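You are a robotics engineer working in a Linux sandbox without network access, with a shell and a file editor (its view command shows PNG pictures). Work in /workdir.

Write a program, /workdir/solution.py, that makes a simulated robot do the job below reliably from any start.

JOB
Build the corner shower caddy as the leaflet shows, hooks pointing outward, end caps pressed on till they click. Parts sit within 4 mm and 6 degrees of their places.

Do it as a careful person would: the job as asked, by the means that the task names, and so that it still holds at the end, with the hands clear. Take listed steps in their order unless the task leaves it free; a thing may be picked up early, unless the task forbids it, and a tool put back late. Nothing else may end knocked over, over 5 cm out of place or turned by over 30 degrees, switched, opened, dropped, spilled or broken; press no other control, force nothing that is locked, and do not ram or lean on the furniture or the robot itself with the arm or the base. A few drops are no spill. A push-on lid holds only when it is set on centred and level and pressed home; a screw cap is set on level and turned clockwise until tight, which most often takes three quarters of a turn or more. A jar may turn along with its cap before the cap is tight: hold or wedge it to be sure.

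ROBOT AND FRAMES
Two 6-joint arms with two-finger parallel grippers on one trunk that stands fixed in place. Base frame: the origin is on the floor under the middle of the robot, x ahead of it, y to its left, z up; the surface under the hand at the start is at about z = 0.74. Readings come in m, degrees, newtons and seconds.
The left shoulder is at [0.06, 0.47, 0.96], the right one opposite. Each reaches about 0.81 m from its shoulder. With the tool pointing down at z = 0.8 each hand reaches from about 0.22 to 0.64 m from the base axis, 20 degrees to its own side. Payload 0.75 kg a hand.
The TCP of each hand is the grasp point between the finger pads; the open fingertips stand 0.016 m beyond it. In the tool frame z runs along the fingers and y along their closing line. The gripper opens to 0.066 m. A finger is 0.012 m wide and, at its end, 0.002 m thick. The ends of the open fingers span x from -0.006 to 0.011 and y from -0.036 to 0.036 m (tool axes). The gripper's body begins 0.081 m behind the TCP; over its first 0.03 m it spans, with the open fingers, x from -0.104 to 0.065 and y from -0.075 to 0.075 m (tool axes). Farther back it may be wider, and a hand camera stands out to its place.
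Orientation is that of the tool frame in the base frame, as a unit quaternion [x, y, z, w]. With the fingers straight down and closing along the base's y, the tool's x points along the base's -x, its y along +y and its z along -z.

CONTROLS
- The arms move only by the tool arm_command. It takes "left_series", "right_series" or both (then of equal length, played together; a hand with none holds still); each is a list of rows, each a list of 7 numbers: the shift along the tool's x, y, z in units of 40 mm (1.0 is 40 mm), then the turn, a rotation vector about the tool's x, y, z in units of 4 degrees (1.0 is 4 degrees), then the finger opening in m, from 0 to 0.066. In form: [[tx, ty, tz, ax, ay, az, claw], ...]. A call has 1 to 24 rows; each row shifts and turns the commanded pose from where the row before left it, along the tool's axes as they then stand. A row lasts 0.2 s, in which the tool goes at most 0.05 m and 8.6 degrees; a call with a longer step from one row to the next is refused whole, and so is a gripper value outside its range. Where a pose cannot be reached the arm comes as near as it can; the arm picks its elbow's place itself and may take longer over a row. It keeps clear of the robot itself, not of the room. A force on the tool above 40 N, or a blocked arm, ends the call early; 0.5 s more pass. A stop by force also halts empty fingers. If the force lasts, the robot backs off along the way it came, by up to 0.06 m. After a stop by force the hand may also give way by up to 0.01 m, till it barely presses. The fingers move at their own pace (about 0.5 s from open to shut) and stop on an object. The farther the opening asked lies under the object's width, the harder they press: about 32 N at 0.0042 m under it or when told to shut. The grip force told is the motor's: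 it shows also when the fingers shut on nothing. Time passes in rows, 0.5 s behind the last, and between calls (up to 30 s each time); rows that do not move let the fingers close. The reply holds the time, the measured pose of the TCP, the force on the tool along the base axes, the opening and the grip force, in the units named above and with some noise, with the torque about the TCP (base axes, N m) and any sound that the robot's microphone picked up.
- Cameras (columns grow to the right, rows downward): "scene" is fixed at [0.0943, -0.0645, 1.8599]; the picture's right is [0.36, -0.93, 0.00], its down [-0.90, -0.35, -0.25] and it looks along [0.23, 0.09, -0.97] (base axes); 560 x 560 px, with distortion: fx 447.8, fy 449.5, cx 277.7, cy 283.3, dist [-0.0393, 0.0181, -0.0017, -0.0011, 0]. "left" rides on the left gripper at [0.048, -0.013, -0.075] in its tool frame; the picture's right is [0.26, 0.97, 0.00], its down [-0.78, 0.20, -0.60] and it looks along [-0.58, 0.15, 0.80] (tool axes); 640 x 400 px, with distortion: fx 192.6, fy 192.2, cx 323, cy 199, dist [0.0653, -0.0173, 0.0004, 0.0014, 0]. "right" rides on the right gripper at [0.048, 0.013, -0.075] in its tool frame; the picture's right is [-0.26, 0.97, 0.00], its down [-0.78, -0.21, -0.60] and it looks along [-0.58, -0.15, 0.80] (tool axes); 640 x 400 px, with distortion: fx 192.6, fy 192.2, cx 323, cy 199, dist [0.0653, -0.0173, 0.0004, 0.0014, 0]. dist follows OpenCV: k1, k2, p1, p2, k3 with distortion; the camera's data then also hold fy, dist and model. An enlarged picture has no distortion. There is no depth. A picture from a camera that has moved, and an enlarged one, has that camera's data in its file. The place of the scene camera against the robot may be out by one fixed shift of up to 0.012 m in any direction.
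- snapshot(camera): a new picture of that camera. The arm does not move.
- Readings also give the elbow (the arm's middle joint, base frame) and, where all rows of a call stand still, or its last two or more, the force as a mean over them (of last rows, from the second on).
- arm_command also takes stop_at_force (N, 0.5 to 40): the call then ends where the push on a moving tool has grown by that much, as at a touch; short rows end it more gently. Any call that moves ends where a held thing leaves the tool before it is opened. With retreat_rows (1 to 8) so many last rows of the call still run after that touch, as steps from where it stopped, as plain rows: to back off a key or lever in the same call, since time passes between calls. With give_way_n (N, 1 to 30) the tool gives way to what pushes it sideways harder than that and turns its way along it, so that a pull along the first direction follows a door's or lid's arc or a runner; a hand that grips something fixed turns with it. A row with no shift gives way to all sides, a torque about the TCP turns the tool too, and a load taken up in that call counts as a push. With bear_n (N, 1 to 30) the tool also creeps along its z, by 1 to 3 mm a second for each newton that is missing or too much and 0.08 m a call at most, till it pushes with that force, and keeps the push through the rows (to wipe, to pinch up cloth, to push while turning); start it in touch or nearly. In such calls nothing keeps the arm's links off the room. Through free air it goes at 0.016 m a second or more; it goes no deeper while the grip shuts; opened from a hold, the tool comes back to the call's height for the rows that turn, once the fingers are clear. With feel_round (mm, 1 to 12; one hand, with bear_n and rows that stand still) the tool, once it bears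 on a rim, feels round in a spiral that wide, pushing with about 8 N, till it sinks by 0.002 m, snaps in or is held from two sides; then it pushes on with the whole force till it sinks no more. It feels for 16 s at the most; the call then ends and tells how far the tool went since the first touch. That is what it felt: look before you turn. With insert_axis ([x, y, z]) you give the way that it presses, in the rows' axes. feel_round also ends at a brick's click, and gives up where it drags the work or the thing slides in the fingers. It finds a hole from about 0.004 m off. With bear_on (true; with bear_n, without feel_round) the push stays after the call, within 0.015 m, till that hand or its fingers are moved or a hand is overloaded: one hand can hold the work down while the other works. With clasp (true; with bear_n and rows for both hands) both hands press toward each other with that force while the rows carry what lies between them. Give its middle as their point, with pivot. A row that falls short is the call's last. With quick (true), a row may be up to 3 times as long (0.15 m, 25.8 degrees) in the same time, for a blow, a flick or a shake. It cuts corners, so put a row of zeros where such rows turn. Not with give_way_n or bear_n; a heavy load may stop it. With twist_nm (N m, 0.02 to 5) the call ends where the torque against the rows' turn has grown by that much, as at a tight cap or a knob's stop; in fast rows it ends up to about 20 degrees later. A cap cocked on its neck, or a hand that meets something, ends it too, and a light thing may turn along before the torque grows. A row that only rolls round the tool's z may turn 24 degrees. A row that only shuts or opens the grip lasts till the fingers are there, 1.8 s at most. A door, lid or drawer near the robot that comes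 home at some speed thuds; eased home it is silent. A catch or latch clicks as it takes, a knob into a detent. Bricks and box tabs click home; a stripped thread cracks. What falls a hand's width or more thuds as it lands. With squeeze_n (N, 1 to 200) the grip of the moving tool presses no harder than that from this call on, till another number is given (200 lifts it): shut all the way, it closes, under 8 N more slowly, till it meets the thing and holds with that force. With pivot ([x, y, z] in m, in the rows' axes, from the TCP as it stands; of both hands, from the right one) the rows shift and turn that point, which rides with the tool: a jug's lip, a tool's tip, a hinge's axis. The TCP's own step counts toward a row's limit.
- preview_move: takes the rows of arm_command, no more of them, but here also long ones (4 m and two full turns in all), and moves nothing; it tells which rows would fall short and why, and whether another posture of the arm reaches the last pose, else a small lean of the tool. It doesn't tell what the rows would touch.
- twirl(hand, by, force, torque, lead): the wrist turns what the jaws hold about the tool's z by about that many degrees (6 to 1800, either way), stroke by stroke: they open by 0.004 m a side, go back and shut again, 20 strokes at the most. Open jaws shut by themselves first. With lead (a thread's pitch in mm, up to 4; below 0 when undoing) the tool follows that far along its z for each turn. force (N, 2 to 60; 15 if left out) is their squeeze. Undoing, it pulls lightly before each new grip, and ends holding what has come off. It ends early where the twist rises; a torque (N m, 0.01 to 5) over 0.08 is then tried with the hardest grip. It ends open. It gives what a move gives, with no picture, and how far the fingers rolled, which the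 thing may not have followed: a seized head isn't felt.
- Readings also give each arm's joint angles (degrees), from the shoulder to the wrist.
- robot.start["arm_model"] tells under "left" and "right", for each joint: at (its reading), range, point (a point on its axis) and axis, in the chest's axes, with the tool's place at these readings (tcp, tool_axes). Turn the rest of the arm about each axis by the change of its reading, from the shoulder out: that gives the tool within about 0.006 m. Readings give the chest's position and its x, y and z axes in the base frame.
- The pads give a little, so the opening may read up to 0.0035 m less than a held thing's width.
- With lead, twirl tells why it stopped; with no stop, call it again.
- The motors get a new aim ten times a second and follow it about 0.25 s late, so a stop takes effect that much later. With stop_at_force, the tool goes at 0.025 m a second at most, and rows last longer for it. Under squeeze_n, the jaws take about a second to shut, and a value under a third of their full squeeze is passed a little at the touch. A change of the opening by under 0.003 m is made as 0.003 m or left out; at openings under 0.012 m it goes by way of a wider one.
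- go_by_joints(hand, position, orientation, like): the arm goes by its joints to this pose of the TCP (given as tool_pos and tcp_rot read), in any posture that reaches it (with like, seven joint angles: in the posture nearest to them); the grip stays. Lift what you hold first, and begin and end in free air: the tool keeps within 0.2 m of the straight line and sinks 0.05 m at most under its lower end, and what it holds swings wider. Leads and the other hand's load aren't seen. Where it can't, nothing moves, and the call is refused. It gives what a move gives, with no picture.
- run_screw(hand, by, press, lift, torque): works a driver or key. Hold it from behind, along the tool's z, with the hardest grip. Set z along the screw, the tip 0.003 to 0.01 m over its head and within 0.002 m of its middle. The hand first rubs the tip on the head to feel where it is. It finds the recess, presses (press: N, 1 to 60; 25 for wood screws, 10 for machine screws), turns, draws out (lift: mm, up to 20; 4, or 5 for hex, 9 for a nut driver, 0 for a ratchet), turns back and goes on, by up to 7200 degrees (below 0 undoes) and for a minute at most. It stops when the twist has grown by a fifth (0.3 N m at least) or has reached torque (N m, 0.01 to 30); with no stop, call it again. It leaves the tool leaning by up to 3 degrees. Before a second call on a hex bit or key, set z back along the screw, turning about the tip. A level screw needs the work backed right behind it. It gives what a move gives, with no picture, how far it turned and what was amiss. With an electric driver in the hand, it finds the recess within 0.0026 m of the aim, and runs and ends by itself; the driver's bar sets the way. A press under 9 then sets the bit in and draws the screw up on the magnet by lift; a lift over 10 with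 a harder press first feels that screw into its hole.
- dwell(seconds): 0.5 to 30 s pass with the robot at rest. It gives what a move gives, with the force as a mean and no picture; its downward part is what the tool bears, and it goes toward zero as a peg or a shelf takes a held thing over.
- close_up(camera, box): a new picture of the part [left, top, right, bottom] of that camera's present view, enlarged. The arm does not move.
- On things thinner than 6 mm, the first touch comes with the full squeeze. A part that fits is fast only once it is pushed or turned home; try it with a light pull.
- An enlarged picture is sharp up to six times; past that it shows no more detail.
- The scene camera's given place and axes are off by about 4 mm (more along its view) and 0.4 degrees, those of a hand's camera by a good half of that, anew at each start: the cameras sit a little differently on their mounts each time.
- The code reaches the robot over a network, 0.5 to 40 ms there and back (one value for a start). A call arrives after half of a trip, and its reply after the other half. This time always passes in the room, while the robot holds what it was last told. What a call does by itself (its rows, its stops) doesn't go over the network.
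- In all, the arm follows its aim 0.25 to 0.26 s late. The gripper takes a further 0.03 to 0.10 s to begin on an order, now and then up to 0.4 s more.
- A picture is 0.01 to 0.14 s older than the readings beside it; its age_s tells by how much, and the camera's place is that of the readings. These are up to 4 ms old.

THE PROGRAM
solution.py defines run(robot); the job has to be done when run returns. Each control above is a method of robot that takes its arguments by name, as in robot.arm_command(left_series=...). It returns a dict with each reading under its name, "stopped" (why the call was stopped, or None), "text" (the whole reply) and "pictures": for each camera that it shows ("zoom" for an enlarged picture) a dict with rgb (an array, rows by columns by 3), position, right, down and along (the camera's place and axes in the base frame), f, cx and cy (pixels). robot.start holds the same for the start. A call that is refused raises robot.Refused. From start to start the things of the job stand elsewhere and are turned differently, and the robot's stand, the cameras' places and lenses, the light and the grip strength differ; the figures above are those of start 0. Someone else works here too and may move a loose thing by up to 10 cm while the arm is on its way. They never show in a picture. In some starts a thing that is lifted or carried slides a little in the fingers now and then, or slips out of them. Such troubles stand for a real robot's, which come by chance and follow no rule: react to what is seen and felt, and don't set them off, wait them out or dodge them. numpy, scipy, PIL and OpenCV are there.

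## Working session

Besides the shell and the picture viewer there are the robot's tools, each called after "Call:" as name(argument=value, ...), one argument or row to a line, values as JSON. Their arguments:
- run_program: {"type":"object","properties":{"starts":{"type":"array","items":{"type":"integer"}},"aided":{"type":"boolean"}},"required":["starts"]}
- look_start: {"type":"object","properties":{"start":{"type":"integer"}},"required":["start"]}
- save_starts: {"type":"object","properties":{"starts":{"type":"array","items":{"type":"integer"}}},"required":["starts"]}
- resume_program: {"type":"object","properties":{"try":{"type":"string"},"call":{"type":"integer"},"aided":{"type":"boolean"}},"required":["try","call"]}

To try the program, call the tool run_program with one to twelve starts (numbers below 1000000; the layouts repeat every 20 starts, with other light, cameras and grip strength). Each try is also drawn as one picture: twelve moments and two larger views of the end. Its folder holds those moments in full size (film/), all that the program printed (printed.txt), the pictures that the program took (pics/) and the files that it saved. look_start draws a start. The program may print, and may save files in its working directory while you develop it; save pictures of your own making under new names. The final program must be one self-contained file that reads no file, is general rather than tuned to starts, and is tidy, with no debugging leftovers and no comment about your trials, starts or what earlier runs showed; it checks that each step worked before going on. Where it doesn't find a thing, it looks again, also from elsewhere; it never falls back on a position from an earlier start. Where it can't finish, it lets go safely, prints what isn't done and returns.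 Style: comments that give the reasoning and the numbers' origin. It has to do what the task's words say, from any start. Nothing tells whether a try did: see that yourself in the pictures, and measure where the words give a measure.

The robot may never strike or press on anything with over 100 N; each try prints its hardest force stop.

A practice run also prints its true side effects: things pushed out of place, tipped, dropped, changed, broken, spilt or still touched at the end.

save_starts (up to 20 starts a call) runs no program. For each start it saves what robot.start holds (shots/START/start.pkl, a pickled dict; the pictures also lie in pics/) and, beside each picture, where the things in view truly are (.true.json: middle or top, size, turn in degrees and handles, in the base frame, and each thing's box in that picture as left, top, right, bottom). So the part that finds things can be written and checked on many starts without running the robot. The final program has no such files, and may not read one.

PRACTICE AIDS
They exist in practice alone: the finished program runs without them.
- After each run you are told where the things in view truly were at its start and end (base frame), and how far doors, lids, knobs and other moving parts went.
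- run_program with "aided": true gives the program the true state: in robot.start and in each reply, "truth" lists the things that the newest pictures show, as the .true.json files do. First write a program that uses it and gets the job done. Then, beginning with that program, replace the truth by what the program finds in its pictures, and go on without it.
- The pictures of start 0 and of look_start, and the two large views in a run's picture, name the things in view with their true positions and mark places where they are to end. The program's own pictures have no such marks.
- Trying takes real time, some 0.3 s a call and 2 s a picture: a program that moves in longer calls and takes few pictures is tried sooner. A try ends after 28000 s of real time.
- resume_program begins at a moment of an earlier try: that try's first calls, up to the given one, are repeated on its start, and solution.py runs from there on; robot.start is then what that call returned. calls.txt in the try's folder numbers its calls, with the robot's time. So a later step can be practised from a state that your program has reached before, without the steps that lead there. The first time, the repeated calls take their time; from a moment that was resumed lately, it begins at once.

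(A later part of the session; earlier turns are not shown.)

```bash
cd /workdir && wc -l dev/*.py && cat build.py && cat lg.sh && cat dev/s1_geom.py
```

```text
    94 dev/ba.py
    57 dev/cal.py
    48 dev/ex.py
  1635 dev/frozen.py
   105 dev/harness.py
    25 dev/hyper.py
     8 dev/kin_tmp.py
    31 dev/kinfit.py
    20 dev/lay.py
   289 dev/old_vision.py
    18 dev/plot.py
    87 dev/pshapes.py
    29 dev/rect.py
   178 dev/s1_geom.py
   142 dev/s2_parts.py
   336 dev/s3_vision.py
   181 dev/s4_arm.py
   382 dev/s5_world.py
   416 dev/s6_task.py
    24 dev/seq.py
    45 dev/t_arm.py
    25 dev/t_arm2.py
    11 dev/why.py
    15 dev/wrapper.py
  4201 total
import sys;sys.path.insert(0,'/workdir/dev')
import harness
text=harness.source()
if sys.argv[1:]==['final']:
    text=''.join(l for l in text.splitlines(True) if not l.rstrip().endswith('#D'))
    assert 'dev.' not in text
    compile(text,'solution.py','exec');open('/workdir/solution.py','w').write(text)
else:
    compile(text,'x','exec');open('/workdir/dev/frozen.py','w').write(text);open('/workdir/solution.py','w').write(open('/workdir/dev/wrapper.py').read())
#!/bin/bash
# lg.sh RUN [from-call] : log without the noisy lines
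d=$(ls -d /workdir/runs/$1* | head -1)
awk -v n=${2:-0} -v m=${3:-99999} '$1>=n && $1<=m' $d/log.txt | grep -vE "^ *[0-9]+ +[0-9]+ +(match|guesses|travel|try)" | sed 's/array//g; s/  */ /g' | cut -c1-170
import cv2
import numpy as np
from scipy.spatial import cKDTree
from scipy.spatial.transform import Rotation

MM = 0.001
DEG = np.pi / 180
TABLE_Z = 0.74
UP = np.array([0.0, 0.0, 1.0])


# ---------------------------------------------------------------------------
# Poses: 4 x 4 matrices, in metres
# ---------------------------------------------------------------------------

def pose(position=(0, 0, 0), rotation=None):
    T = np.eye(4)
    T[:3, 3] = position
    if rotation is not None:
        T[:3, :3] = rotation
    return T


def shift(x=0.0, y=0.0, z=0.0):
    """A translation given in millimetres."""
    return pose(np.array([x, y, z]) * MM)


def lifted(T, millimetres):
    return shift(z=millimetres) @ T


def turn(axis, degrees):
    return pose(rotation=cv2.Rodrigues(np.eye(3)["xyz".index(axis)] * degrees * DEG)[0])


def inv(T):
    return pose(-T[:3, :3].T @ T[:3, 3], T[:3, :3].T)


def apply(T, points):
    return np.asarray(points) @ T[:3, :3].T + T[:3, 3]


def from_vector(d):
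    """The pose for a shift d[:3] and a rotation vector d[3:]."""
    return pose(d[:3], cv2.Rodrigues(np.array(d[3:], float))[0])


def to_vector(T):
    return np.r_[T[:3, 3], Rotation.from_matrix(T[:3, :3]).as_rotvec()]


def between(A, B, fraction):
    """Straight line and shortest turn from pose A to pose B."""
    return A @ from_vector(to_vector(inv(A) @ B) * fraction)


def unit(v):
    v = np.asarray(v, float)
    return v / np.maximum(np.linalg.norm(v, axis=-1, keepdims=True), 1e-12)


def length(v):
    return np.linalg.norm(v, axis=-1)


def yaw_of(T):
    """Turn about the vertical in degrees, whatever the lean."""
    return np.arctan2(T[1, 0] - T[0, 1], T[0, 0] + T[1, 1]) / DEG


def tilt_of(T):
    return np.arccos(np.clip(T[2, 2], -1, 1)) / DEG


def flat(T):
    """The same place and heading, standing on the table."""
    return pose((T[0, 3], T[1, 3], TABLE_Z)) @ turn("z", yaw_of(T))


def wrap(degrees, period=360.0):
    return (degrees + period / 2) % period - period / 2


def spread(xy, z, tilt, yaw):
    """Standard deviations of a pose, given in millimetres and degrees."""
    return np.array([xy * MM, xy * MM, z * MM, tilt * DEG, tilt * DEG, yaw * DEG])


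# ---------------------------------------------------------------------------
# Shapes: every solid is a stack of rings joined by quads, in millimetres
# ---------------------------------------------------------------------------

class Solid:
    """Rings run anticlockwise, and follow each other up the outside and down the inside."""

    CREASE = np.cos(35 * DEG)  # faces that meet more sharply than this show a line

    def __init__(self, rings, colour, at=np.eye(4)):
        rings = np.asarray(rings, float)
        n, k = rings.shape[:2]
        self.colour = colour
        self.vertices = apply(at, rings.reshape(-1, 3) * MM)
        corner = np.arange(n * k).reshape(n, k)
        beside = np.roll(corner, -1, 1)
        self.quads = np.stack([corner[:-1], beside[:-1], beside[1:], corner[1:]], -1).reshape(-1, 4)
        if np.linalg.det(at) < 0:
            self.quads = self.quads[:, ::-1]
        a, b, c, d = self.vertices[self.quads].transpose(1, 0, 2)
        self.normals = unit(np.cross(c - a, d - b))
        self.offsets = np.sum(self.normals * (a + b + c + d) / 4, 1)
        face = corner[:-1]
        round_faces = np.stack([np.r_[face[:1], face], np.r_[face, face[-1:]]], -1)
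        upward_faces = np.stack([face, np.roll(face, 1, 1)], -1)
        self.edge_faces = np.r_[round_faces.reshape(-1, 2), upward_faces.reshape(-1, 2)]
        self.edges = np.r_[np.stack([corner, beside], -1).reshape(-1, 2),
                           np.stack([corner[:-1], corner[1:]], -1).reshape(-1, 2)]
        one, two = self.edge_faces.T
        self.crease = (one == two) | (np.sum(self.normals[one] * self.normals[two], 1) < self.CREASE)
        # Points a millimetre apart on every edge; a view picks those that it sees as lines.
        start, end = self.vertices[self.edges].transpose(1, 0, 2)
        count = np.ceil(length(end - start) / MM - 1e-6).astype(int)
        self.point_edge = np.repeat(np.arange(len(count)), count)
        rank = np.arange(count.sum()) - np.repeat(np.cumsum(count) - count, count)
        self.steps = (end - start)[self.point_edge] / count[self.point_edge, None]
        self.points = start[self.point_edge] + self.steps * (rank[:, None] + 0.5)


def surface(solids, step):
    """Points about a step (mm) apart all over the solids, to reckon clearances with."""
    points = []
    for solid in solids:
        for a, b, c, d in solid.vertices[solid.quads]:
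            u, v = (np.linspace(0, 1, 2 + int(max(length(one), length(two)) / (step * MM)))
                    for one, two in ((b - a, c - d), (d - a, c - b)))
            u, v = u[:, None, None], v[:, None]
            points.append(((a + u * (b - a)) * (1 - v) + (d + u * (c - d)) * v).reshape(-1, 3))
    points = np.concatenate(points)
    return points[np.unique(np.round(points / (0.7 * step * MM)), axis=0, return_index=True)[1]]


def level(outline, z):
    return np.c_[outline, np.full(len(outline), z)]


def hub(ring):
    """The ring drawn together to its middle, which closes a solid."""
    return np.tile(np.mean(ring, 0), (len(ring), 1))


def closed(rings):
    return [hub(rings[0]), *rings, hub(rings[-1])]


def lathe(profile, sides=28):
    angle = np.arange(sides) * 2 * np.pi / sides
    return [level(r * np.c_[np.cos(angle), np.sin(angle)], z) for r, z in profile]


def oblong(x, y, radius=0.0, steps=4):
    """Outline of a rectangle with rounded corners."""
    points = []
    for quarter, (sx, sy) in enumerate([(1, 1), (-1, 1), (-1, -1), (1, -1)]):
        angle = (quarter + np.linspace(0, 1, steps + 1)) * np.pi / 2
        points.append(np.c_[sx * (x / 2 - radius) + radius * np.cos(angle),
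                            sy * (y / 2 - radius) + radius * np.sin(angle)])
    return np.concatenate(points)


def block(xs, ys, zs, radius=0.0, steps=2):
    """Rings of a box between the given limits, with all edges rounded."""
    steps = steps if radius else 0
    angle = np.linspace(0, np.pi / 2, steps + 1)
    inset, rise = radius * (1 - np.sin(angle)), radius * (1 - np.cos(angle))
    profile = [*zip(inset, zs[0] + rise), *zip(inset[::-1], zs[1] - rise[::-1])]
    return closed([level(oblong(np.ptp(xs) - 2 * d, np.ptp(ys) - 2 * d, radius - d, steps)
                         + [np.mean(xs), np.mean(ys)], z) for d, z in profile])
```

```bash
cd /workdir && cat dev/s2_parts.py
```

```text
# ---------------------------------------------------------------------------
# The kit. Sizes are in millimetres, measured from enlarged pictures of the parts.
# Each part's origin is in the middle of its underside and its z points up.
# ---------------------------------------------------------------------------

TABLE_COLOUR = (140, 126, 100)
STEEL = (170, 165, 150)  # mirrors its surroundings, so its tone is never relied on
GREY, SLATE, BLACK, WHITE = (92, 96, 98), (66, 66, 66), (32, 32, 32), (180, 180, 175)
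TEAL, BLUE, YELLOW = (35, 130, 122), (36, 70, 150), (195, 150, 18)
PINK, ORANGE, WOOD = (185, 118, 135), (190, 90, 22), (140, 102, 62)

# A tray is a quarter circle of 180 mm radius; its corner lies on +y, its arc towards -y.
TRAY_RADIUS, TRAY_CORNER, TRAY_WALL, TRAY_HEIGHT, TRAY_FLOOR = 180.2, 90.0, 3.1, 20.0, 4.0
POSTS = [(0.0, 67.1), (-102.5, -35.5), (102.5, -35.5)]
BASE_FEET, PAD_TOP, PEG_TOP, BUSH_TOP = 2.0, 10.0, 26.0, 8.0
LONG_LEG, SHORT_LEG, SPIGOT = 100.0, 70.0, 24.0
DRIP_SEAT_Y, SOAP_SEAT_Y, POT_SEAT_Y = -30.0, -43.0, 19.0
SOCKETS = [shift(0, TRAY_CORNER) @ turn("z", a) @ shift(0, -188, TRAY_HEIGHT) for a in (-17, 17)]
HOOK_PIN, PAN_FLOOR, GRID_HEIGHT = 14.0, 2.0, 25.0
RACK_PLACES = [shift(x, 0, 10) for x in range(-125, 126, 50)]
BOARD_HOOKS = [shift(x, 33.7, 48.4) @ turn("x", 2) for x in (-30, 30)]
BOARD_CAPS = [shift(x, -34.3, 10) for x in (-46.7, 0, 46.7)]


def tray_outline(inset, radius):
    """The quarter circle, drawn in by inset, with its three corners rounded."""
    angle = np.linspace(-135, -45, 13) * DEG
    corners = np.r_[[[0, 0]], TRAY_RADIUS * np.c_[np.cos(angle), np.sin(angle)]]
    normals = unit(np.roll(corners, -1, 0) - corners)[:, ::-1] * [1, -1]
    points = []
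    for corner, before, after in zip(corners, np.roll(normals, 1, 0), normals):
        mitre = (before + after) / (1 + before @ after)
        if before @ after > 0.5:
            points.append([corner - inset * mitre])
        else:
            arc = np.arctan2(before[1], before[0]) + np.linspace(0, np.arccos(before @ after), 5)
            points.append(corner - (inset + radius) * mitre + radius * np.c_[np.cos(arc), np.sin(arc)])
    return np.concatenate(points) + [0, TRAY_CORNER]


def tray(colour, z=0.0):
    outer, inner = tray_outline(0, 8.2), tray_outline(TRAY_WALL, 5)
    return Solid(closed([level(outer, 0), level(outer, TRAY_HEIGHT), level(inner, TRAY_HEIGHT),
                         level(inner, TRAY_FLOOR)]), colour, shift(z=z))


def pan_seat(pan_length, colour, at):
    """A 6 mm high frame that leaves 0.6 mm round a pan."""
    outer, inner = oblong(pan_length + 9.2, 65.2, 0.3), oblong(pan_length + 1.2, 57.2, 7.3)
    return Solid([level(outer, 0), level(outer, 6), level(inner, 6), level(inner, 0)], colour, at)


def base_solids():
    floor = BASE_FEET + TRAY_FLOOR
    peg = lathe([(12.5, floor), (12.5, PAD_TOP - 0.3), (6, PAD_TOP), (6, PEG_TOP - 1.5), (4.5, PEG_TOP),
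                 (0, PEG_TOP)])
    return [tray(GREY, BASE_FEET), pan_seat(110, GREY, shift(0, DRIP_SEAT_Y, floor)),
            *(Solid(peg, GREY, shift(x, y)) for x, y in POSTS)]


def shelf_solids(colour):
    bush = lathe([(12.4, TRAY_FLOOR), (12.4, BUSH_TOP - 0.4), (6.45, BUSH_TOP - 0.4), (6.45, 0)])
    slot = level(oblong(2.8, 33.8, steps=0) + [0, -145.1], TRAY_FLOOR + 0.05)
    return [tray(colour), *(Solid(bush, colour, shift(x, y)) for x, y in POSTS),
            *(Solid([slot, hub(slot)], BLACK, shift(0, TRAY_CORNER) @ turn("z", a)) for a in range(-28, 29, 7))]


def hook_shelf_solids():
    outer, bore = oblong(16, 16.5, steps=0) + [0, 0.75], oblong(8.8, 8.8, steps=0)
    socket = [level(outer, -16.5), level(outer, -0.7), level(bore, -0.7), level(bore, -16.5)]
    return shelf_solids(TEAL) + [Solid(socket, TEAL, at) for at in SOCKETS]


def soap_shelf_solids():
    ring = lathe([(27.4, 0), (27.4, 6.3), (24.4, 6.3), (24.4, 0)])
    return shelf_solids(WHITE) + [pan_seat(85, WHITE, shift(0, SOAP_SEAT_Y, TRAY_FLOOR)),
                                  Solid(ring, WHITE, shift(0, POT_SEAT_Y, TRAY_FLOOR))]


def leg_solids(height):
    top = height + SPIGOT
    return [Solid(lathe([(0, 0), (10, 0), (10, height - 0.6), (9.4, height), (0, height)]), STEEL),
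            Solid(lathe([(5.95, height), (5.95, top - 1.5), (4.5, top), (0, top)]), SLATE)]


def pan_solids(pan_length, height, colour):
    profile = [(4, 0), (1.9, 0.9), (1, 3), (0, height), (2, height), (3, 6), (3.5, 4), (5, 2.5), (7, PAN_FLOOR)]
    return [Solid(closed([level(oblong(pan_length - 2 * d, 56 - 2 * d, 8.7 - d), z) for d, z in profile]), colour)]


def hook_solids():
    """The hook's origin is where its pin meets its head; the hook itself points to -y."""
    boxes = [((-7, 7), (-14.7, 7.3), (0, 12), 1.9), ((-5, 5), (-14.6, -10), (-32.9, 1), 1.1),
             ((-5, 5), (-32.6, -10), (-32.9, -28.9), 1.1), ((-5, 5), (-32.6, -28), (-32.9, -16.4), 1.1),
             ((-4, 4), (-4, 4), (-HOOK_PIN, 1), 1.0)]
    return [Solid(block(*box), ORANGE) for box in boxes]


def cap_solids():
    angle = np.arange(-15, 91, 15) * DEG
    knob = zip(10.95 * np.cos(angle), 22.7 + 10.5 * np.sin(angle))
    return [Solid(lathe([(0, 0), (10, 0), (9.55, 13.5), *knob]), BLACK)]


def grid_solids():
    fins = [block((x, x + 3.85), (-22.9, 22.9), (7.8, GRID_HEIGHT))[1:] for x in np.linspace(-35, 31.15, 8)]
    return [Solid(rings, WHITE) for rings in [block((-35, 35), (-22.9, 22.9), (0, 7.8)), *fins]]


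def pot_solids():
    return [Solid(lathe([(0, 0), (22.6, 0), (26, 70), (24, 70), (20.6, 3), (0, 3)], 40), YELLOW)]


def soap_solids():
    return [Solid(block((-31, 31), (-20, 20), (0, 20), 6, 4), PINK)]


def rack_solids():
    return [Solid(block((-145.8, 145.8), (-24.1, 24.1), (0, 10), 1), WOOD)]


def board_solids():
    posts = [block((x - 7.7, x + 7.7), (25.5, 42.5), (10, 48)) for x in (-30, 30)]
    return [Solid(rings, WOOD) for rings in [block((-71, 71), (-52.3, 52.3), (0, 10), 1), *posts]]


# Sections of a finger in tool axes: z, its limits in x, and its limits outward from the opening.
FINGER = [(-81, -15.8, 19.1, 6.5, 25.3), (-60.7, -17.3, 20.6, 7.0, 25.1), (-57, -23.7, 26.1, 6.5, 25.1),
          (-52, -24.1, 29.6, 6.1, 24.0), (-47, -22.9, 26.3, 5.9, 24.0), (-40.1, -20.4, 19.9, 5.2, 24.0),
          (-27, -15.7, 17.2, 3.95, 20.0), (-10, -9.8, 13.9, 2.3, 12.65), (14.8, -0.9, 9.1, -0.1, 1.5)]
# The rest of the hand as boxes: slide rail, motor, camera, and the bracket opposite the camera.
HAND_BOXES = [((-26, 26), (-76, 76), (-112, -79)), ((-30, 30), (-24, 24), (-215, -112)),
              ((26, 66), (-28, 28), (-100, -70)), ((-108, -30), (-27, 27), (-150, -95))]
HAND = [Solid(block(*box), BLACK) for box in HAND_BOXES]
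PINCH = shift(3, 0, 10)  # where things are taken: the fingertips end 6 mm farther on and 7 mm to each side


def finger_solids(opening):
    rings = closed([level([(x1, y1), (x0, y1), (x0, y0), (x1, y0)], z) for z, x0, x1, y0, y1 in FINGER])
    return [Solid(rings, BLACK, np.diag([1.0, side, 1, 1]) @ shift(0, opening / 2)) for side in (1, -1)]
```

```bash
cd /workdir && cat dev/s3_vision.py
```

```text
# ---------------------------------------------------------------------------
# Vision: the edges of the known shapes are fitted to the edges in the pictures
# ---------------------------------------------------------------------------

# Colours are compared as differences of logarithms, which takes out a camera's gain and
# cast. The rows give brightness and two hues; hue counts double, as shadows leave it alone.
OPPONENT = np.array([[0.33, 0.34, 0.33], [0.8, -0.8, 0.0], [0.45, 0.45, -0.9]], np.float32)
DARK_FLOOR = 22.0  # grey levels added before the logarithm, so that grain in the dark stays small
NEAREST = 0.008    # m in front of a lens


def tone(rgb):
    return np.log(np.asarray(rgb, np.float32) + DARK_FLOOR) @ OPPONENT.T


class Body:
    """Something with a pose. It rides on a parent (None: the room) near an anchor; how far
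    it is off that anchor is a set of unknowns in the estimate."""

    def __init__(self, estimate, solids=(), parent=None, unknowns=6):
        self.estimate, self.solids, self.parent = estimate, solids, parent
        self.anchor, self.basis = np.eye(4), np.eye(6, unknowns)
        self.slot = estimate.enrol(self, unknowns)

    @property
    def offset(self):
        return from_vector(self.basis @ self.estimate.state[self.slot])

    @property
    def T(self):
        return (np.eye(4) if self.parent is None else self.parent.T) @ self.anchor @ self.offset

    @property
    def doubt(self):
        return self.basis @ self.estimate.cov[self.slot, self.slot] @ self.basis.T

    def rides_on(self, other):
        return self is other or (self.parent is not None and self.parent.rides_on(other))

    def put(self, parent, T, sigma):
        """Forget all about this body but that it rides on this parent and is now near T."""
        self.parent, self.anchor = parent, T if parent is None else inv(parent.T) @ T
        self.fade(0.0, sigma)

    def fade(self, keep, sigma):
        """Keep this share of each unknown, and fill the rest with fresh doubt."""
        keep = np.broadcast_to(keep, len(sigma))
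        self.estimate.state[self.slot] *= keep
        self.estimate.cov[self.slot] *= keep[:, None]
        self.estimate.cov[:, self.slot] *= keep
        self.loosen(sigma * np.sqrt(1 - keep ** 2))

    def loosen(self, sigma):
        self.estimate.cov[self.slot, self.slot] += np.diag(sigma ** 2 + 1e-12)

    def move(self, step):
        """Make the likeliest change of the unknowns that moves the body by a step in its own axes."""
        change = to_vector(self.offset @ step) - to_vector(self.offset)
        self.estimate.state += self.estimate.cov[:, self.slot] @ self.basis.T @ np.linalg.solve(self.doubt, change)


class View:
    """A picture as a pinhole camera would have taken it. It holds good till that camera moves."""

    def __init__(self, picture, camera):
        self.camera = camera
        self.f = float(picture["f"])
        self.centre = np.array([picture["cx"], picture["cy"]], float)
        self.rgb = np.ascontiguousarray(picture["rgb"], np.uint8)
        self.size = np.array(self.rgb.shape[1::-1])
        self.valid = np.ones(self.rgb.shape[:2], bool)
        if picture.get("dist") is not None:
            ideal = np.array([[self.f, 0, self.centre[0]], [0, self.f, self.centre[1]], [0, 0, 1]])
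            real = ideal.copy()
            real[1, 1] = picture.get("fy", self.f)
            x, y = cv2.initUndistortRectifyMap(real, np.asarray(picture["dist"], float), None, ideal,
                                               tuple(map(int, self.size)), cv2.CV_32FC1)
            self.rgb = cv2.remap(self.rgb, x, y, cv2.INTER_CUBIC, borderMode=cv2.BORDER_REPLICATE)
            self.valid = (x > 1) & (y > 1) & (x < self.size[0] - 2) & (y < self.size[1] - 2)
        self.cache = {}

    @property
    def T(self):
        return self.camera.T

    def pixels(self, points):
        """Pixels of points given in the camera's axes."""
        return points[..., :2] / np.maximum(points[..., 2:], 1e-4) * self.f + self.centre

    def inside(self, pixels):
        ok = np.all((pixels > 2) & (pixels < self.size - 3), -1)
        index = np.where(ok[..., None], pixels, 0).astype(int)
        return ok & self.valid[index[..., 1], index[..., 0]]

    def slopes(self, blur):
        """The blurred picture, its tone gradients along x and y, and their level in plain areas."""
        if blur not in self.cache:
            soft = cv2.GaussianBlur(self.rgb.astype(np.float32), (0, 0), blur)
            tones = tone(soft)
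            gx = cv2.Sobel(tones, -1, 1, 0, scale=1 / 8)
            gy = cv2.Sobel(tones, -1, 0, 1, scale=1 / 8)
            grain = float(np.median(length(gx[::5, ::5])))
            self.cache[blur] = soft, gx, gy, max(3.5 * grain, 0.014 / blur)
        return self.cache[blur]


def cast(view, bodies, pixels):
    """Depth and expected tone of what lies behind each pixel, and whether that tone is certain."""
    rays = np.c_[(pixels - view.centre) / view.f, np.ones(len(pixels))]
    depth = np.full(len(rays), np.inf)
    colour = np.tile(np.array(TABLE_COLOUR, float), (len(rays), 1))
    certain = np.ones(len(rays), bool)
    to_camera = inv(view.T)
    for body in bodies:
        T = to_camera @ body.T
        eye = inv(T)[:3, 3]
        for solid in body.solids:
            corners = apply(T, solid.vertices)
            if corners[:, 2].max() < NEAREST:
                continue
            chosen = np.arange(len(rays))
            if corners[:, 2].min() > 1e-3:
                box = view.pixels(corners)
                chosen = np.flatnonzero(np.all((pixels > box.min(0)) & (pixels < box.max(0)), 1))
            height = solid.normals @ eye - solid.offsets
            front = np.flatnonzero(height > 1e-9)
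            if not len(chosen) or not len(front):
                continue
            # A ray meets a quad if it passes on the inner side of all four of its edges.
            quads = corners[solid.quads[front]]
            sides = np.cross(np.roll(quads, -1, 1), quads).astype(np.float32)
            some = rays[chosen].astype(np.float32)
            hit = some @ sides[:, 0].T >= 0
            for k in (1, 2, 3):
                hit &= some @ sides[:, k].T >= 0
            ray, face = np.nonzero(hit)
            ray, face = chosen[ray], front[face]
            slant = np.sum((solid.normals[face] @ T[:3, :3].T) * rays[ray], 1)
            distance = height[face] / np.maximum(-slant, 1e-9)
            order = np.argsort(-distance)
            order = order[(distance[order] < depth[ray[order]]) & (distance[order] > NEAREST)]
            ray, face = ray[order], face[order]
            depth[ray] = distance[order]
            # The light comes from above: upright faces are about 0.6 as bright as level ones.
            light = 0.6 + 0.4 * np.clip(solid.normals[face] @ body.T[2, :3], -0.3, 1)
            colour[ray] = light[:, None] * solid.colour
            certain[ray] = solid.colour is not STEEL
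    return depth, tone(colour), certain


class Lines:
    """Points on the edges of the wanted bodies that a view should show, with the step in tone
    expected across each. The other bodies only hide them or form their background."""

    def __init__(self, view, wanted, others=(), spacing=5.0, probe=1.2):
        to_camera = inv(view.T)
        found = [(np.zeros(0, int), np.zeros((0, 3)), np.zeros((0, 3)), np.zeros((0, 2)), np.zeros((0, 2), int))]
        for index, body in enumerate(wanted):
            T = to_camera @ body.T
            eye = inv(T)[:3, 3]
            for number, solid in enumerate(body.solids):
                front = solid.normals @ eye - solid.offsets > 1e-9
                one, two = front[solid.edge_faces.T]
                chosen = np.flatnonzero(((one != two) | (solid.crease & one))[solid.point_edge])
                points = apply(T, solid.points[chosen])
                keep = (points[:, 2] > NEAREST) & view.inside(view.pixels(points))
                if not keep.any():
                    continue
                chosen, points = chosen[keep], points[keep]
                along = view.pixels(points + solid.steps[chosen] @ T[:3, :3].T) - view.pixels(points)
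                keep = np.diff(np.floor(np.cumsum(length(along)) / spacing + 0.5), prepend=0) > 0
                found.append((np.full(keep.sum(), index), solid.points[chosen[keep]], points[keep], along[keep],
                              np.c_[np.full(keep.sum(), number), chosen[keep]]))
        owner, local, points, along, source = map(np.concatenate, zip(*found))
        pixels, normal = view.pixels(points), unit(along[:, ::-1] * [1, -1])
        reach = np.maximum(probe, 0.5 * MM * view.f / points[:, 2:]) * normal
        everything = [*wanted, *(body for body in others if body not in wanted)]
        depth, tones, certain = cast(view, everything, np.r_[pixels, pixels + reach, pixels - reach])
        n = len(pixels)
        step = tones[n:2 * n] - tones[2 * n:]
        # Where two solids merge without a step or a gap there is no line to see.
        gap = np.abs(np.minimum(depth[n:2 * n], 9) - np.minimum(depth[2 * n:], 9)) > 4 * MM
        keep = (depth[:n] > points[:, 2] - 1.2 * MM) & (gap | (length(step) > 0.03))
        self.view, self.wanted = view, list(wanted)
        self.owner, self.local, self.points, self.source = owner[keep], local[keep], points[keep], source[keep]
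        self.pixels, self.normal, self.step = pixels[keep], normal[keep], unit(step[keep])
        self.signed = ((length(step) > 0.2) & certain[n:2 * n] & certain[2 * n:])[keep]

    def strength(self, gradient, grain):
        """0 to 1: how much tone gradients (points by trials by 3) look like the expected edges."""
        size = length(gradient) + 1e-9
        agree = np.einsum("ptc,pc->pt", gradient, self.step) / size
        trust = np.where(self.signed[:, None], np.clip(0.35 + 0.75 * agree, 0.06, 1), 0.6)
        return trust * size ** 2 / (size ** 2 + grain ** 2)

    def measure(self, reach):
        """Look this many pixels to both sides of each point and keep the four best edges."""
        stride = max(1.0, reach / 12)
        soft, _, _, grain = self.view.slopes(0.8 if stride < 1.5 else 1.5)
        half = int(np.ceil(reach / stride)) + 2
        offsets = np.arange(-half, half + 1) * stride
        where = self.pixels[:, None] + offsets[:, None] * self.normal[:, None]
        sideways = self.normal[:, None, ::-1] * [1.5, -1.5]
        profile = sum(cv2.remap(soft, (where + k * sideways).astype(np.float32), None, cv2.INTER_LINEAR,
                                borderMode=cv2.BORDER_REPLICATE) for k in (-1, 0, 1)) / 3
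        tones = tone(profile)
        strength = self.strength((tones[:, 2:] - tones[:, :-2]) / (2 * stride), 0.75 * grain)
        # Peaks are placed on the plain grey levels; logarithms would pull them to the dark side.
        rise = length(profile[:, 2:] - profile[:, :-2])
        before, at, after = rise[:, :-2], rise[:, 1:-1], rise[:, 2:]
        strength = strength[:, 1:-1] * ((at >= before) & (at > after))
        place = offsets[2:-2] + stride * 0.5 * (after - before) / np.maximum(2 * at - before - after, 1e-6)
        best = np.argsort(-strength, 1)[:, :4]
        self.weights = np.take_along_axis(strength, best, 1)
        self.places = np.clip(np.take_along_axis(place, best, 1), -2 * reach, 2 * reach)

    def motion(self, estimate):
        """How each point moves in the picture with each unknown: points by 2 by unknowns."""
        x, y, z = self.points.T
        camera, one = self.view.T, np.ones(len(z))
        pull = np.stack([np.c_[one, 0 * one, -x / z], np.c_[0 * one, one, -y / z]], 1) @ camera[:3, :3].T
        pull *= self.view.f / z[:, None, None]
        J = np.zeros((len(z), 2, len(estimate.state)))
        for body in estimate.bodies:
            sign = np.array([int(seen.rides_on(body)) for seen in self.wanted]) - self.view.camera.rides_on(body)
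            some = np.flatnonzero(sign[self.owner])
            if len(some):
                T = body.T
                force = (pull[some] * sign[self.owner[some], None, None]) @ T[:3, :3]
                lever = apply(inv(T) @ camera, self.points[some])[:, None]
                J[some, :, body.slot] = np.concatenate([force @ body.offset[:3, :3].T,
                                                        np.cross(lever, force)], -1) @ body.basis
        return J

    def score(self, where, blur):
        """Summed edge strength for each of many trial places of the points (points by trials by 2)."""
        _, gx, gy, grain = self.view.slopes(blur)
        gradient = sum(cv2.remap(g, where.astype(np.float32), None, cv2.INTER_NEAREST) * n[:, None, None]
                       for g, n in zip((gx, gy), self.normal.T.astype(np.float32)))
        # An edge of the wrong sense counts against a trial, so that clutter scores nothing on the whole.
        power = np.einsum("ptc,ptc->pt", gradient, gradient) + 1e-12
        agree = np.einsum("ptc,pc->pt", gradient, self.step.astype(np.float32)) / np.sqrt(power)
        return np.sum(np.where(self.signed[:, None], agree * agree * agree, 0.25) * power / (power + 6 * grain ** 2), 0)

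    def support(self):
        """For each wanted body: how many of its points lie on an edge, and how many it has."""
        if not len(self.points):
            return np.zeros((2, len(self.wanted)))
        self.measure(5)
        near = np.abs(self.places) < 1.2 + 0.25 * MM * self.view.f / self.points[:, 2:]
        worth = np.where(self.signed, 1.0, 0.4)
        found = np.any(near & (self.weights > 0.25), 1)
        return np.array([np.bincount(self.owner, w, len(self.wanted)) for w in (worth * found, worth)])


class Estimate:
    """One Kalman filter for the unknowns of all bodies. A sight is (view, wanted bodies, other bodies)."""

    def __init__(self):
        self.bodies, self.state, self.cov = [], np.zeros(0), np.zeros((0, 0))
        self.random = np.random.default_rng(0)

    def enrol(self, body, unknowns):
        self.bodies.append(body)
        self.state, self.cov = np.pad(self.state, (0, unknowns)), np.pad(self.cov, (0, unknowns))
        return slice(len(self.state) - unknowns, len(self.state))

    def save(self):
        return self.state.copy(), self.cov.copy(), [(body.parent, body.anchor) for body in self.bodies]

    def restore(self, saved):
        self.state, self.cov = saved[0].copy(), saved[1].copy()
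        for body, (parent, anchor) in zip(self.bodies, saved[2]):
            body.parent, body.anchor = parent, anchor

    def search(self, sights, boldness):
        """Try many random states that the doubt allows and go to the one that puts most points on edges.
        This brings a fit into reach; it leaves the doubt as it is."""
        lines = [Lines(*sight, spacing=8.0, probe=2.5) for sight in sights]
        lines = [line for line in lines if len(line.points)]
        if not lines:
            return
        values, axes = np.linalg.eigh(self.cov)
        root = axes * np.sqrt(np.maximum(values, 0))
        motions = [line.motion(self) @ root for line in lines]
        # Only the few ways of moving that show most in the pictures are worth trying.
        flat = np.concatenate(motions).reshape(-1, len(values))
        effects, ways = (part[..., -6:] for part in np.linalg.eigh(2 * flat.T @ flat / len(flat)))
        effects = np.sqrt(np.maximum(effects, 1e-6))[:, None]
        best, stray = np.zeros((6, 1)), boldness * effects.max()
        for trials in (1500, 600, 300, 300):
            draws = np.repeat(best, trials // best.shape[1], 1)
            draws[:, 1:] += np.minimum(stray / effects, boldness * 0.7) * self.random.standard_normal((6, trials - 1))
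            blur = 1.5 if stray < 6 else 2.5 if stray < 18 else 4.5
            scores = -0.1 * np.sum(draws ** 2, 0)
            for line, motion in zip(lines, motions):
                scores += line.score(line.pixels[:, None] + (motion @ ways @ draws).transpose(0, 2, 1), blur)
            best, stray = draws[:, np.argsort(-scores)[:6]], stray / 3
        self.state = self.state + root @ ways @ best[:, 0]

    def fit(self, sights, reaches):
        """Update the estimate so that the edges match. Each round looks less far (mm) round them."""
        start, update = self.state.copy(), None
        for reach in reaches:
            lines = [line for line in (Lines(*sight) for sight in sights) if len(line.points)]
            if not lines:
                break
            spans = [max(3.0, reach * MM * line.view.f / np.median(line.points[:, 2])) for line in lines]
            for line, span in zip(lines, spans):
                line.measure(span)
            spans = np.repeat(spans, [len(line.points) for line in lines])
            places = np.concatenate([line.places for line in lines])
            weights = np.concatenate([line.weights for line in lines])
            # The shapes are good to about 0.15 mm, which counts in enlarged pictures.
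            slack = np.concatenate([0.15 * MM * line.view.f / line.points[:, 2] for line in lines])
            J = np.concatenate([np.einsum("pc,pcu->pu", line.normal, line.motion(self)) for line in lines])
            seen = np.flatnonzero(J.any(0))
            J, prior = J[:, seen], np.linalg.inv(self.cov[np.ix_(seen, seen)])
            step = (self.state - start)[seen]
            places = places + (J @ step)[:, None]
            for narrowing in np.geomspace(2, 6, 12):
                # Each point is drawn to the edges near it, the nearer and the more alike the harder.
                variance = (np.maximum(spans / narrowing, 0.6) ** 2 + slack ** 2)[:, None]
                share = weights * np.exp(-0.5 * (places - (J @ step)[:, None]) ** 2 / variance)
                share /= share.sum(1, keepdims=True) + 0.15
                # Neighbouring points err alike, so about six of them count as one.
                share /= 6 * variance
                H = prior + J.T @ (J * share.sum(1, keepdims=True))
                step = np.linalg.solve(H, J.T @ np.sum(share * places, 1))
            gain = self.cov[:, seen] @ prior
            self.state = start + gain @ step
            update = gain @ (self.cov[np.ix_(seen, seen)] - np.linalg.inv(H)) @ gain.T
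        if update is not None:
            self.cov -= (update + update.T) / 2
```

```bash
cd /workdir && cat dev/s4_arm.py
```

```text
# ---------------------------------------------------------------------------
# The arms. Joints, in degrees: waist, shoulder, elbow, forearm roll, wrist, tool roll
# ---------------------------------------------------------------------------

# Link lengths from robot.start["arm_model"]. The elbow sits a little ahead of the upper arm.
LINKS = [np.eye(4), np.eye(4), shift(59.55, 0, 300), shift(z=300), np.eye(4), shift(z=199.7)]
AXES = "zyyzyz"
UPPER_ARM, FOREARM, HAND_LENGTH, CRANK = 0.30585, 0.3, 0.1997, 11.227
# Inside the joints' ranges, and off the straight elbow and the straight wrist.
LOWEST, HIGHEST = np.array([-120, -60, 30, -150, 18, -160]), np.array([120, 66, 165, 150, 118, 160])
# Friction leaves each joint this far short of its aim, and it gives like a spring (N m / rad).
# Both come from the readings while a joint is swept to and fro, or pressed against the table.
LAG = np.array([0.2, 0.85, 0.22, 0.22, 0.2, 0.3])
STIFFNESS = np.array([50.0, 250.0, 340.0, 12.0, 110.0, 6.0])
# How far the true hand may be from the read one, as pictures from many postures show. Lasting:
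# each joint's zero, the shoulder's place and the tool's seat. Passing: what changes with posture.
LASTING = np.r_[np.array([0.7, 0.2, 0.2, 2, 1.5, 2.5]) * DEG, np.array([4.5, 2.5, 1]) * MM, spread(0.5, 0.5, 0.4, 0.2)]
PASSING = spread(1, 1, 0.2, 0.2)
WIDE_OPEN = 66.0


class Mishap(Exception):
    """A step went wrong in a way that another go may mend."""


class Arm:
    def __init__(self, robot, side, estimate):
        self.robot, self.side = robot, side
        self.shoulder = np.array([0.06, 0.47 if side == "left" else -0.47, 0.96])
        self.hand = Body(estimate, HAND, unknowns=len(LASTING) + len(PASSING))
        self.hand.loosen(np.r_[LASTING, PASSING])
        self.fingers = Body(estimate, parent=self.hand, unknowns=0)
        self.camera, self.grip = Body(estimate), Body(estimate)
        self.q, self.width, self.held, self.snaps = np.zeros(6), None, None, 0
        self.read(robot.start)
        picture = robot.start["pictures"][side]
        axes = Rotation.from_matrix(np.transpose([picture[axis] for axis in ("right", "down", "along")]))
        self.camera.put(self.hand, pose(picture["position"], axes.as_matrix()), spread(2.5, 2.5, 0.2, 0.2))
        self.grip.put(self.hand, self.hand.T @ PINCH, np.zeros(6))
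        # The robot is sent aim = wish + trim + lag, the lag on the side to which each joint last went.
        self.sent, self.wish = self.hand.anchor, self.q
        self.trim, self.heading = np.zeros(6), np.zeros(6)
        self.opening = WIDE_OPEN

    def frames(self, q):
        frames = [pose(self.shoulder)]
        for link, axis, angle in zip(LINKS, AXES, q):
            frames.append(frames[-1] @ link @ turn(axis, angle))
        return frames[1:]

    def jacobian(self, q):
        """Shift and turn of the tool, in its own axes, for a radian of each joint."""
        frames = self.frames(q)
        joints = [inv(frames[-1]) @ frame for frame in frames]
        axes = np.array([joint[:3, "xyz".index(axis)] for joint, axis in zip(joints, AXES)])
        return np.c_[np.cross([joint[:3, 3] for joint in joints], axes), axes].T

    def solve(self, T):
        """Joint angles, elbow up, at which the tool reads T. Out of reach the elbow comes out straight."""
        wrist = T[:3, 3] - HAND_LENGTH * T[:3, 2] - self.shoulder
        span = np.clip(length(wrist), 0.02, UPPER_ARM + FOREARM - 1e-6)
        waist = np.arctan2(wrist[1], wrist[0]) / DEG
        lean = (np.arctan2(length(wrist[:2]), wrist[2])
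                - np.arccos((UPPER_ARM ** 2 + span ** 2 - FOREARM ** 2) / (2 * UPPER_ARM * span))) / DEG
        bend = np.arccos((span ** 2 - UPPER_ARM ** 2 - FOREARM ** 2) / (2 * UPPER_ARM * FOREARM)) / DEG
        R = turn("y", -lean - bend) @ turn("z", -waist) @ T
        hand = np.arctan2([R[1, 2], length(R[:2, 2]), R[2, 1]], [R[0, 2], R[2, 2], -R[2, 0]]) / DEG
        return np.r_[waist, lean - CRANK, bend + CRANK, hand]

    def error_basis(self, q):
        shoulder = np.r_[self.frames(q)[-1][:3, :3].T, np.zeros((3, 3))]
        return np.c_[self.jacobian(q), shoulder, np.eye(6), np.eye(6)]

    def joints_for(self, T):
        """Joint angles at which the tool truly is at T."""
        q = self.solve(T @ inv(self.hand.offset))
        for _ in range(2):
            q = self.solve(T @ inv(from_vector(self.error_basis(q) @ self.hand.estimate.state[self.hand.slot])))
        return q

    def ease(self, T):
        """Degrees left to the nearest joint limit at T; below zero it cannot be taken."""
        q = self.joints_for(T)
        return min((q - LOWEST).min(), (HIGHEST - q).min())

    def bearing(self, point):
        """The direction from the shoulder to a point, in degrees."""
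        return np.arctan2(point[1] - self.shoulder[1], point[0] - self.shoulder[0]) / DEG

    def tool_for(self, T):
        """Where the tool has to be for what it holds to be at T."""
        return T @ inv(self.held.T) @ self.hand.T

    @property
    def load_point(self):
        """The origin of what is held, in the tool's axes."""
        return (inv(self.hand.T) @ self.held.T)[:3, 3]

    def read(self, reply):
        self.hand.anchor = pose(reply[self.side + "_tool_pos"],
                                Rotation.from_quat(reply[self.side + "_tcp_rot"]).as_matrix())
        q = self.solve(self.hand.anchor)
        # What was learnt about the passing errors wears off as the joints travel.
        keep = np.exp(-0.02 - length(q - self.q) / 60)
        self.hand.fade(np.r_[np.ones(len(LASTING)), np.full(len(PASSING), keep)], np.r_[LASTING, PASSING])
        self.q, self.hand.basis = q, self.error_basis(q)
        width = reply[self.side + "_grip_width"] / MM
        if width != self.width:
            self.width, self.fingers.solids = width, finger_solids(width)
        self.snaps += "snap" in reply["text"]
        self.reply = reply

    def follow(self, path, opening=None):
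        """Go through these joint angles, one row for each."""
        self.opening = self.opening if opening is None else float(np.clip(opening, 0, WIDE_OPEN))
        rows = []
        for q in path:
            self.heading = np.clip(self.heading + (q - self.wish) / 0.1, -1, 1)
            self.wish = q
            aim = q + self.trim + LAG * self.heading
            aim[2] = max(aim[2], CRANK + 8)  # an aim out of reach would be dropped without notice
            aim = self.frames(aim)[-1]
            step = to_vector(inv(self.sent) @ aim)
            pieces = 1 + int(max(length(step[:3]) / 0.048, length(step[3:]) / (8.3 * DEG)))
            for left in range(pieces, 0, -1):
                step = to_vector(inv(self.sent) @ aim) / left
                self.sent = self.sent @ from_vector(step)
                rows.append([*(step[:3] / 0.04).tolist(), *(step[3:] / (4 * DEG)).tolist(), self.opening * MM])
        for first in range(0, len(rows), 24):
            self.read(self.robot.arm_command(**{self.side + "_series": rows[first:first + 24]}))
            if self.reply["stopped"]:
                # After a stop the robot aims at where it has got to.
                self.sent, self.wish = self.hand.anchor, self.q
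                self.trim, self.heading = np.zeros(6), np.zeros(6)
                raise Mishap(f"the {self.side} arm was stopped: {self.reply['stopped']}")

    def set_fingers(self, opening):
        self.follow([self.wish] * 2, opening)

    def go(self, poses, pace=30.0, opening=None):
        """Move by the joints through true poses of the tool, pace (mm) in a row, and ease off at both ends."""
        stops = np.array([self.wish, *map(self.joints_for, poses)])
        tools = [self.frames(q)[-1] for q in stops]
        legs = [max(length(a[:3, 3] - b[:3, 3]) / MM, 5 * np.abs(p - q).max(), 1e-3)
                for a, b, p, q in zip(tools, tools[1:], stops, stops[1:])]
        marks = np.r_[0, np.cumsum(legs)]
        rows = int(np.ceil(marks[-1] / pace + min(1.5, marks[-1] / pace / 2)))
        speed = np.minimum(np.minimum(np.arange(1, rows + 1), np.arange(rows, 0, -1)), 2.5)
        along = np.cumsum(speed) / speed.sum() * marks[-1]
        self.follow(np.transpose([np.interp(along, marks, angles) for angles in stops.T]), opening)

    def miss(self, T, point):
        """How far (mm) a point given in the tool's axes is from where the tool at T would have it."""
        return (apply(self.hand.T, point) - apply(T, point)) / MM

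    def settle(self, T, point, within=0.8, fresh=True):
        """Bring a point of the tool to its place. Friction stops the joints at much the same spot
        each time they come the same way, so come down a few times and trim the aim by the mean miss."""
        q, inward = self.joints_for(T), -np.sign(self.shoulder[1])
        rise = self.joints_for(lifted(T, 14)) - q
        back = np.where(np.abs(rise) > 0.7, rise, 0.7 * np.array([inward, -1, -1, inward, 1, inward]))
        for gain in (1.0 if fresh else 0.4, 0.6, 0.4, 0.3, 0.3, 0.3):
            self.follow([q + share * back for share in (0.5, 1, 0.6, 0.3, 0.1, 0)])
            self.trim += gain * np.clip(q - self.q, -3, 3)
            miss = self.miss(T, point)
            if gain < 1 and length(miss[:2]) < within and abs(miss[2]) < 1.5:
                break
        # Joints that need not move for the way down rest best in the middle of their friction.
        self.heading[[0, 3, 5]] *= np.abs(rise[[0, 3, 5]]) > 0.3

    def slide(self, T, pace=8.0):
        """Move straight to T."""
        start = self.frames(self.wish)[-1] @ self.hand.offset
        pieces = 1 + int(length(T[:3, 3] - start[:3, 3]) / 0.015)
        self.go([between(start, T, (k + 1) / pieces) for k in range(pieces)], pace)

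    def relax(self):
        """Stop pushing: wish for the place where the arm is."""
        self.follow([(self.wish + self.q) / 2, self.q])
```

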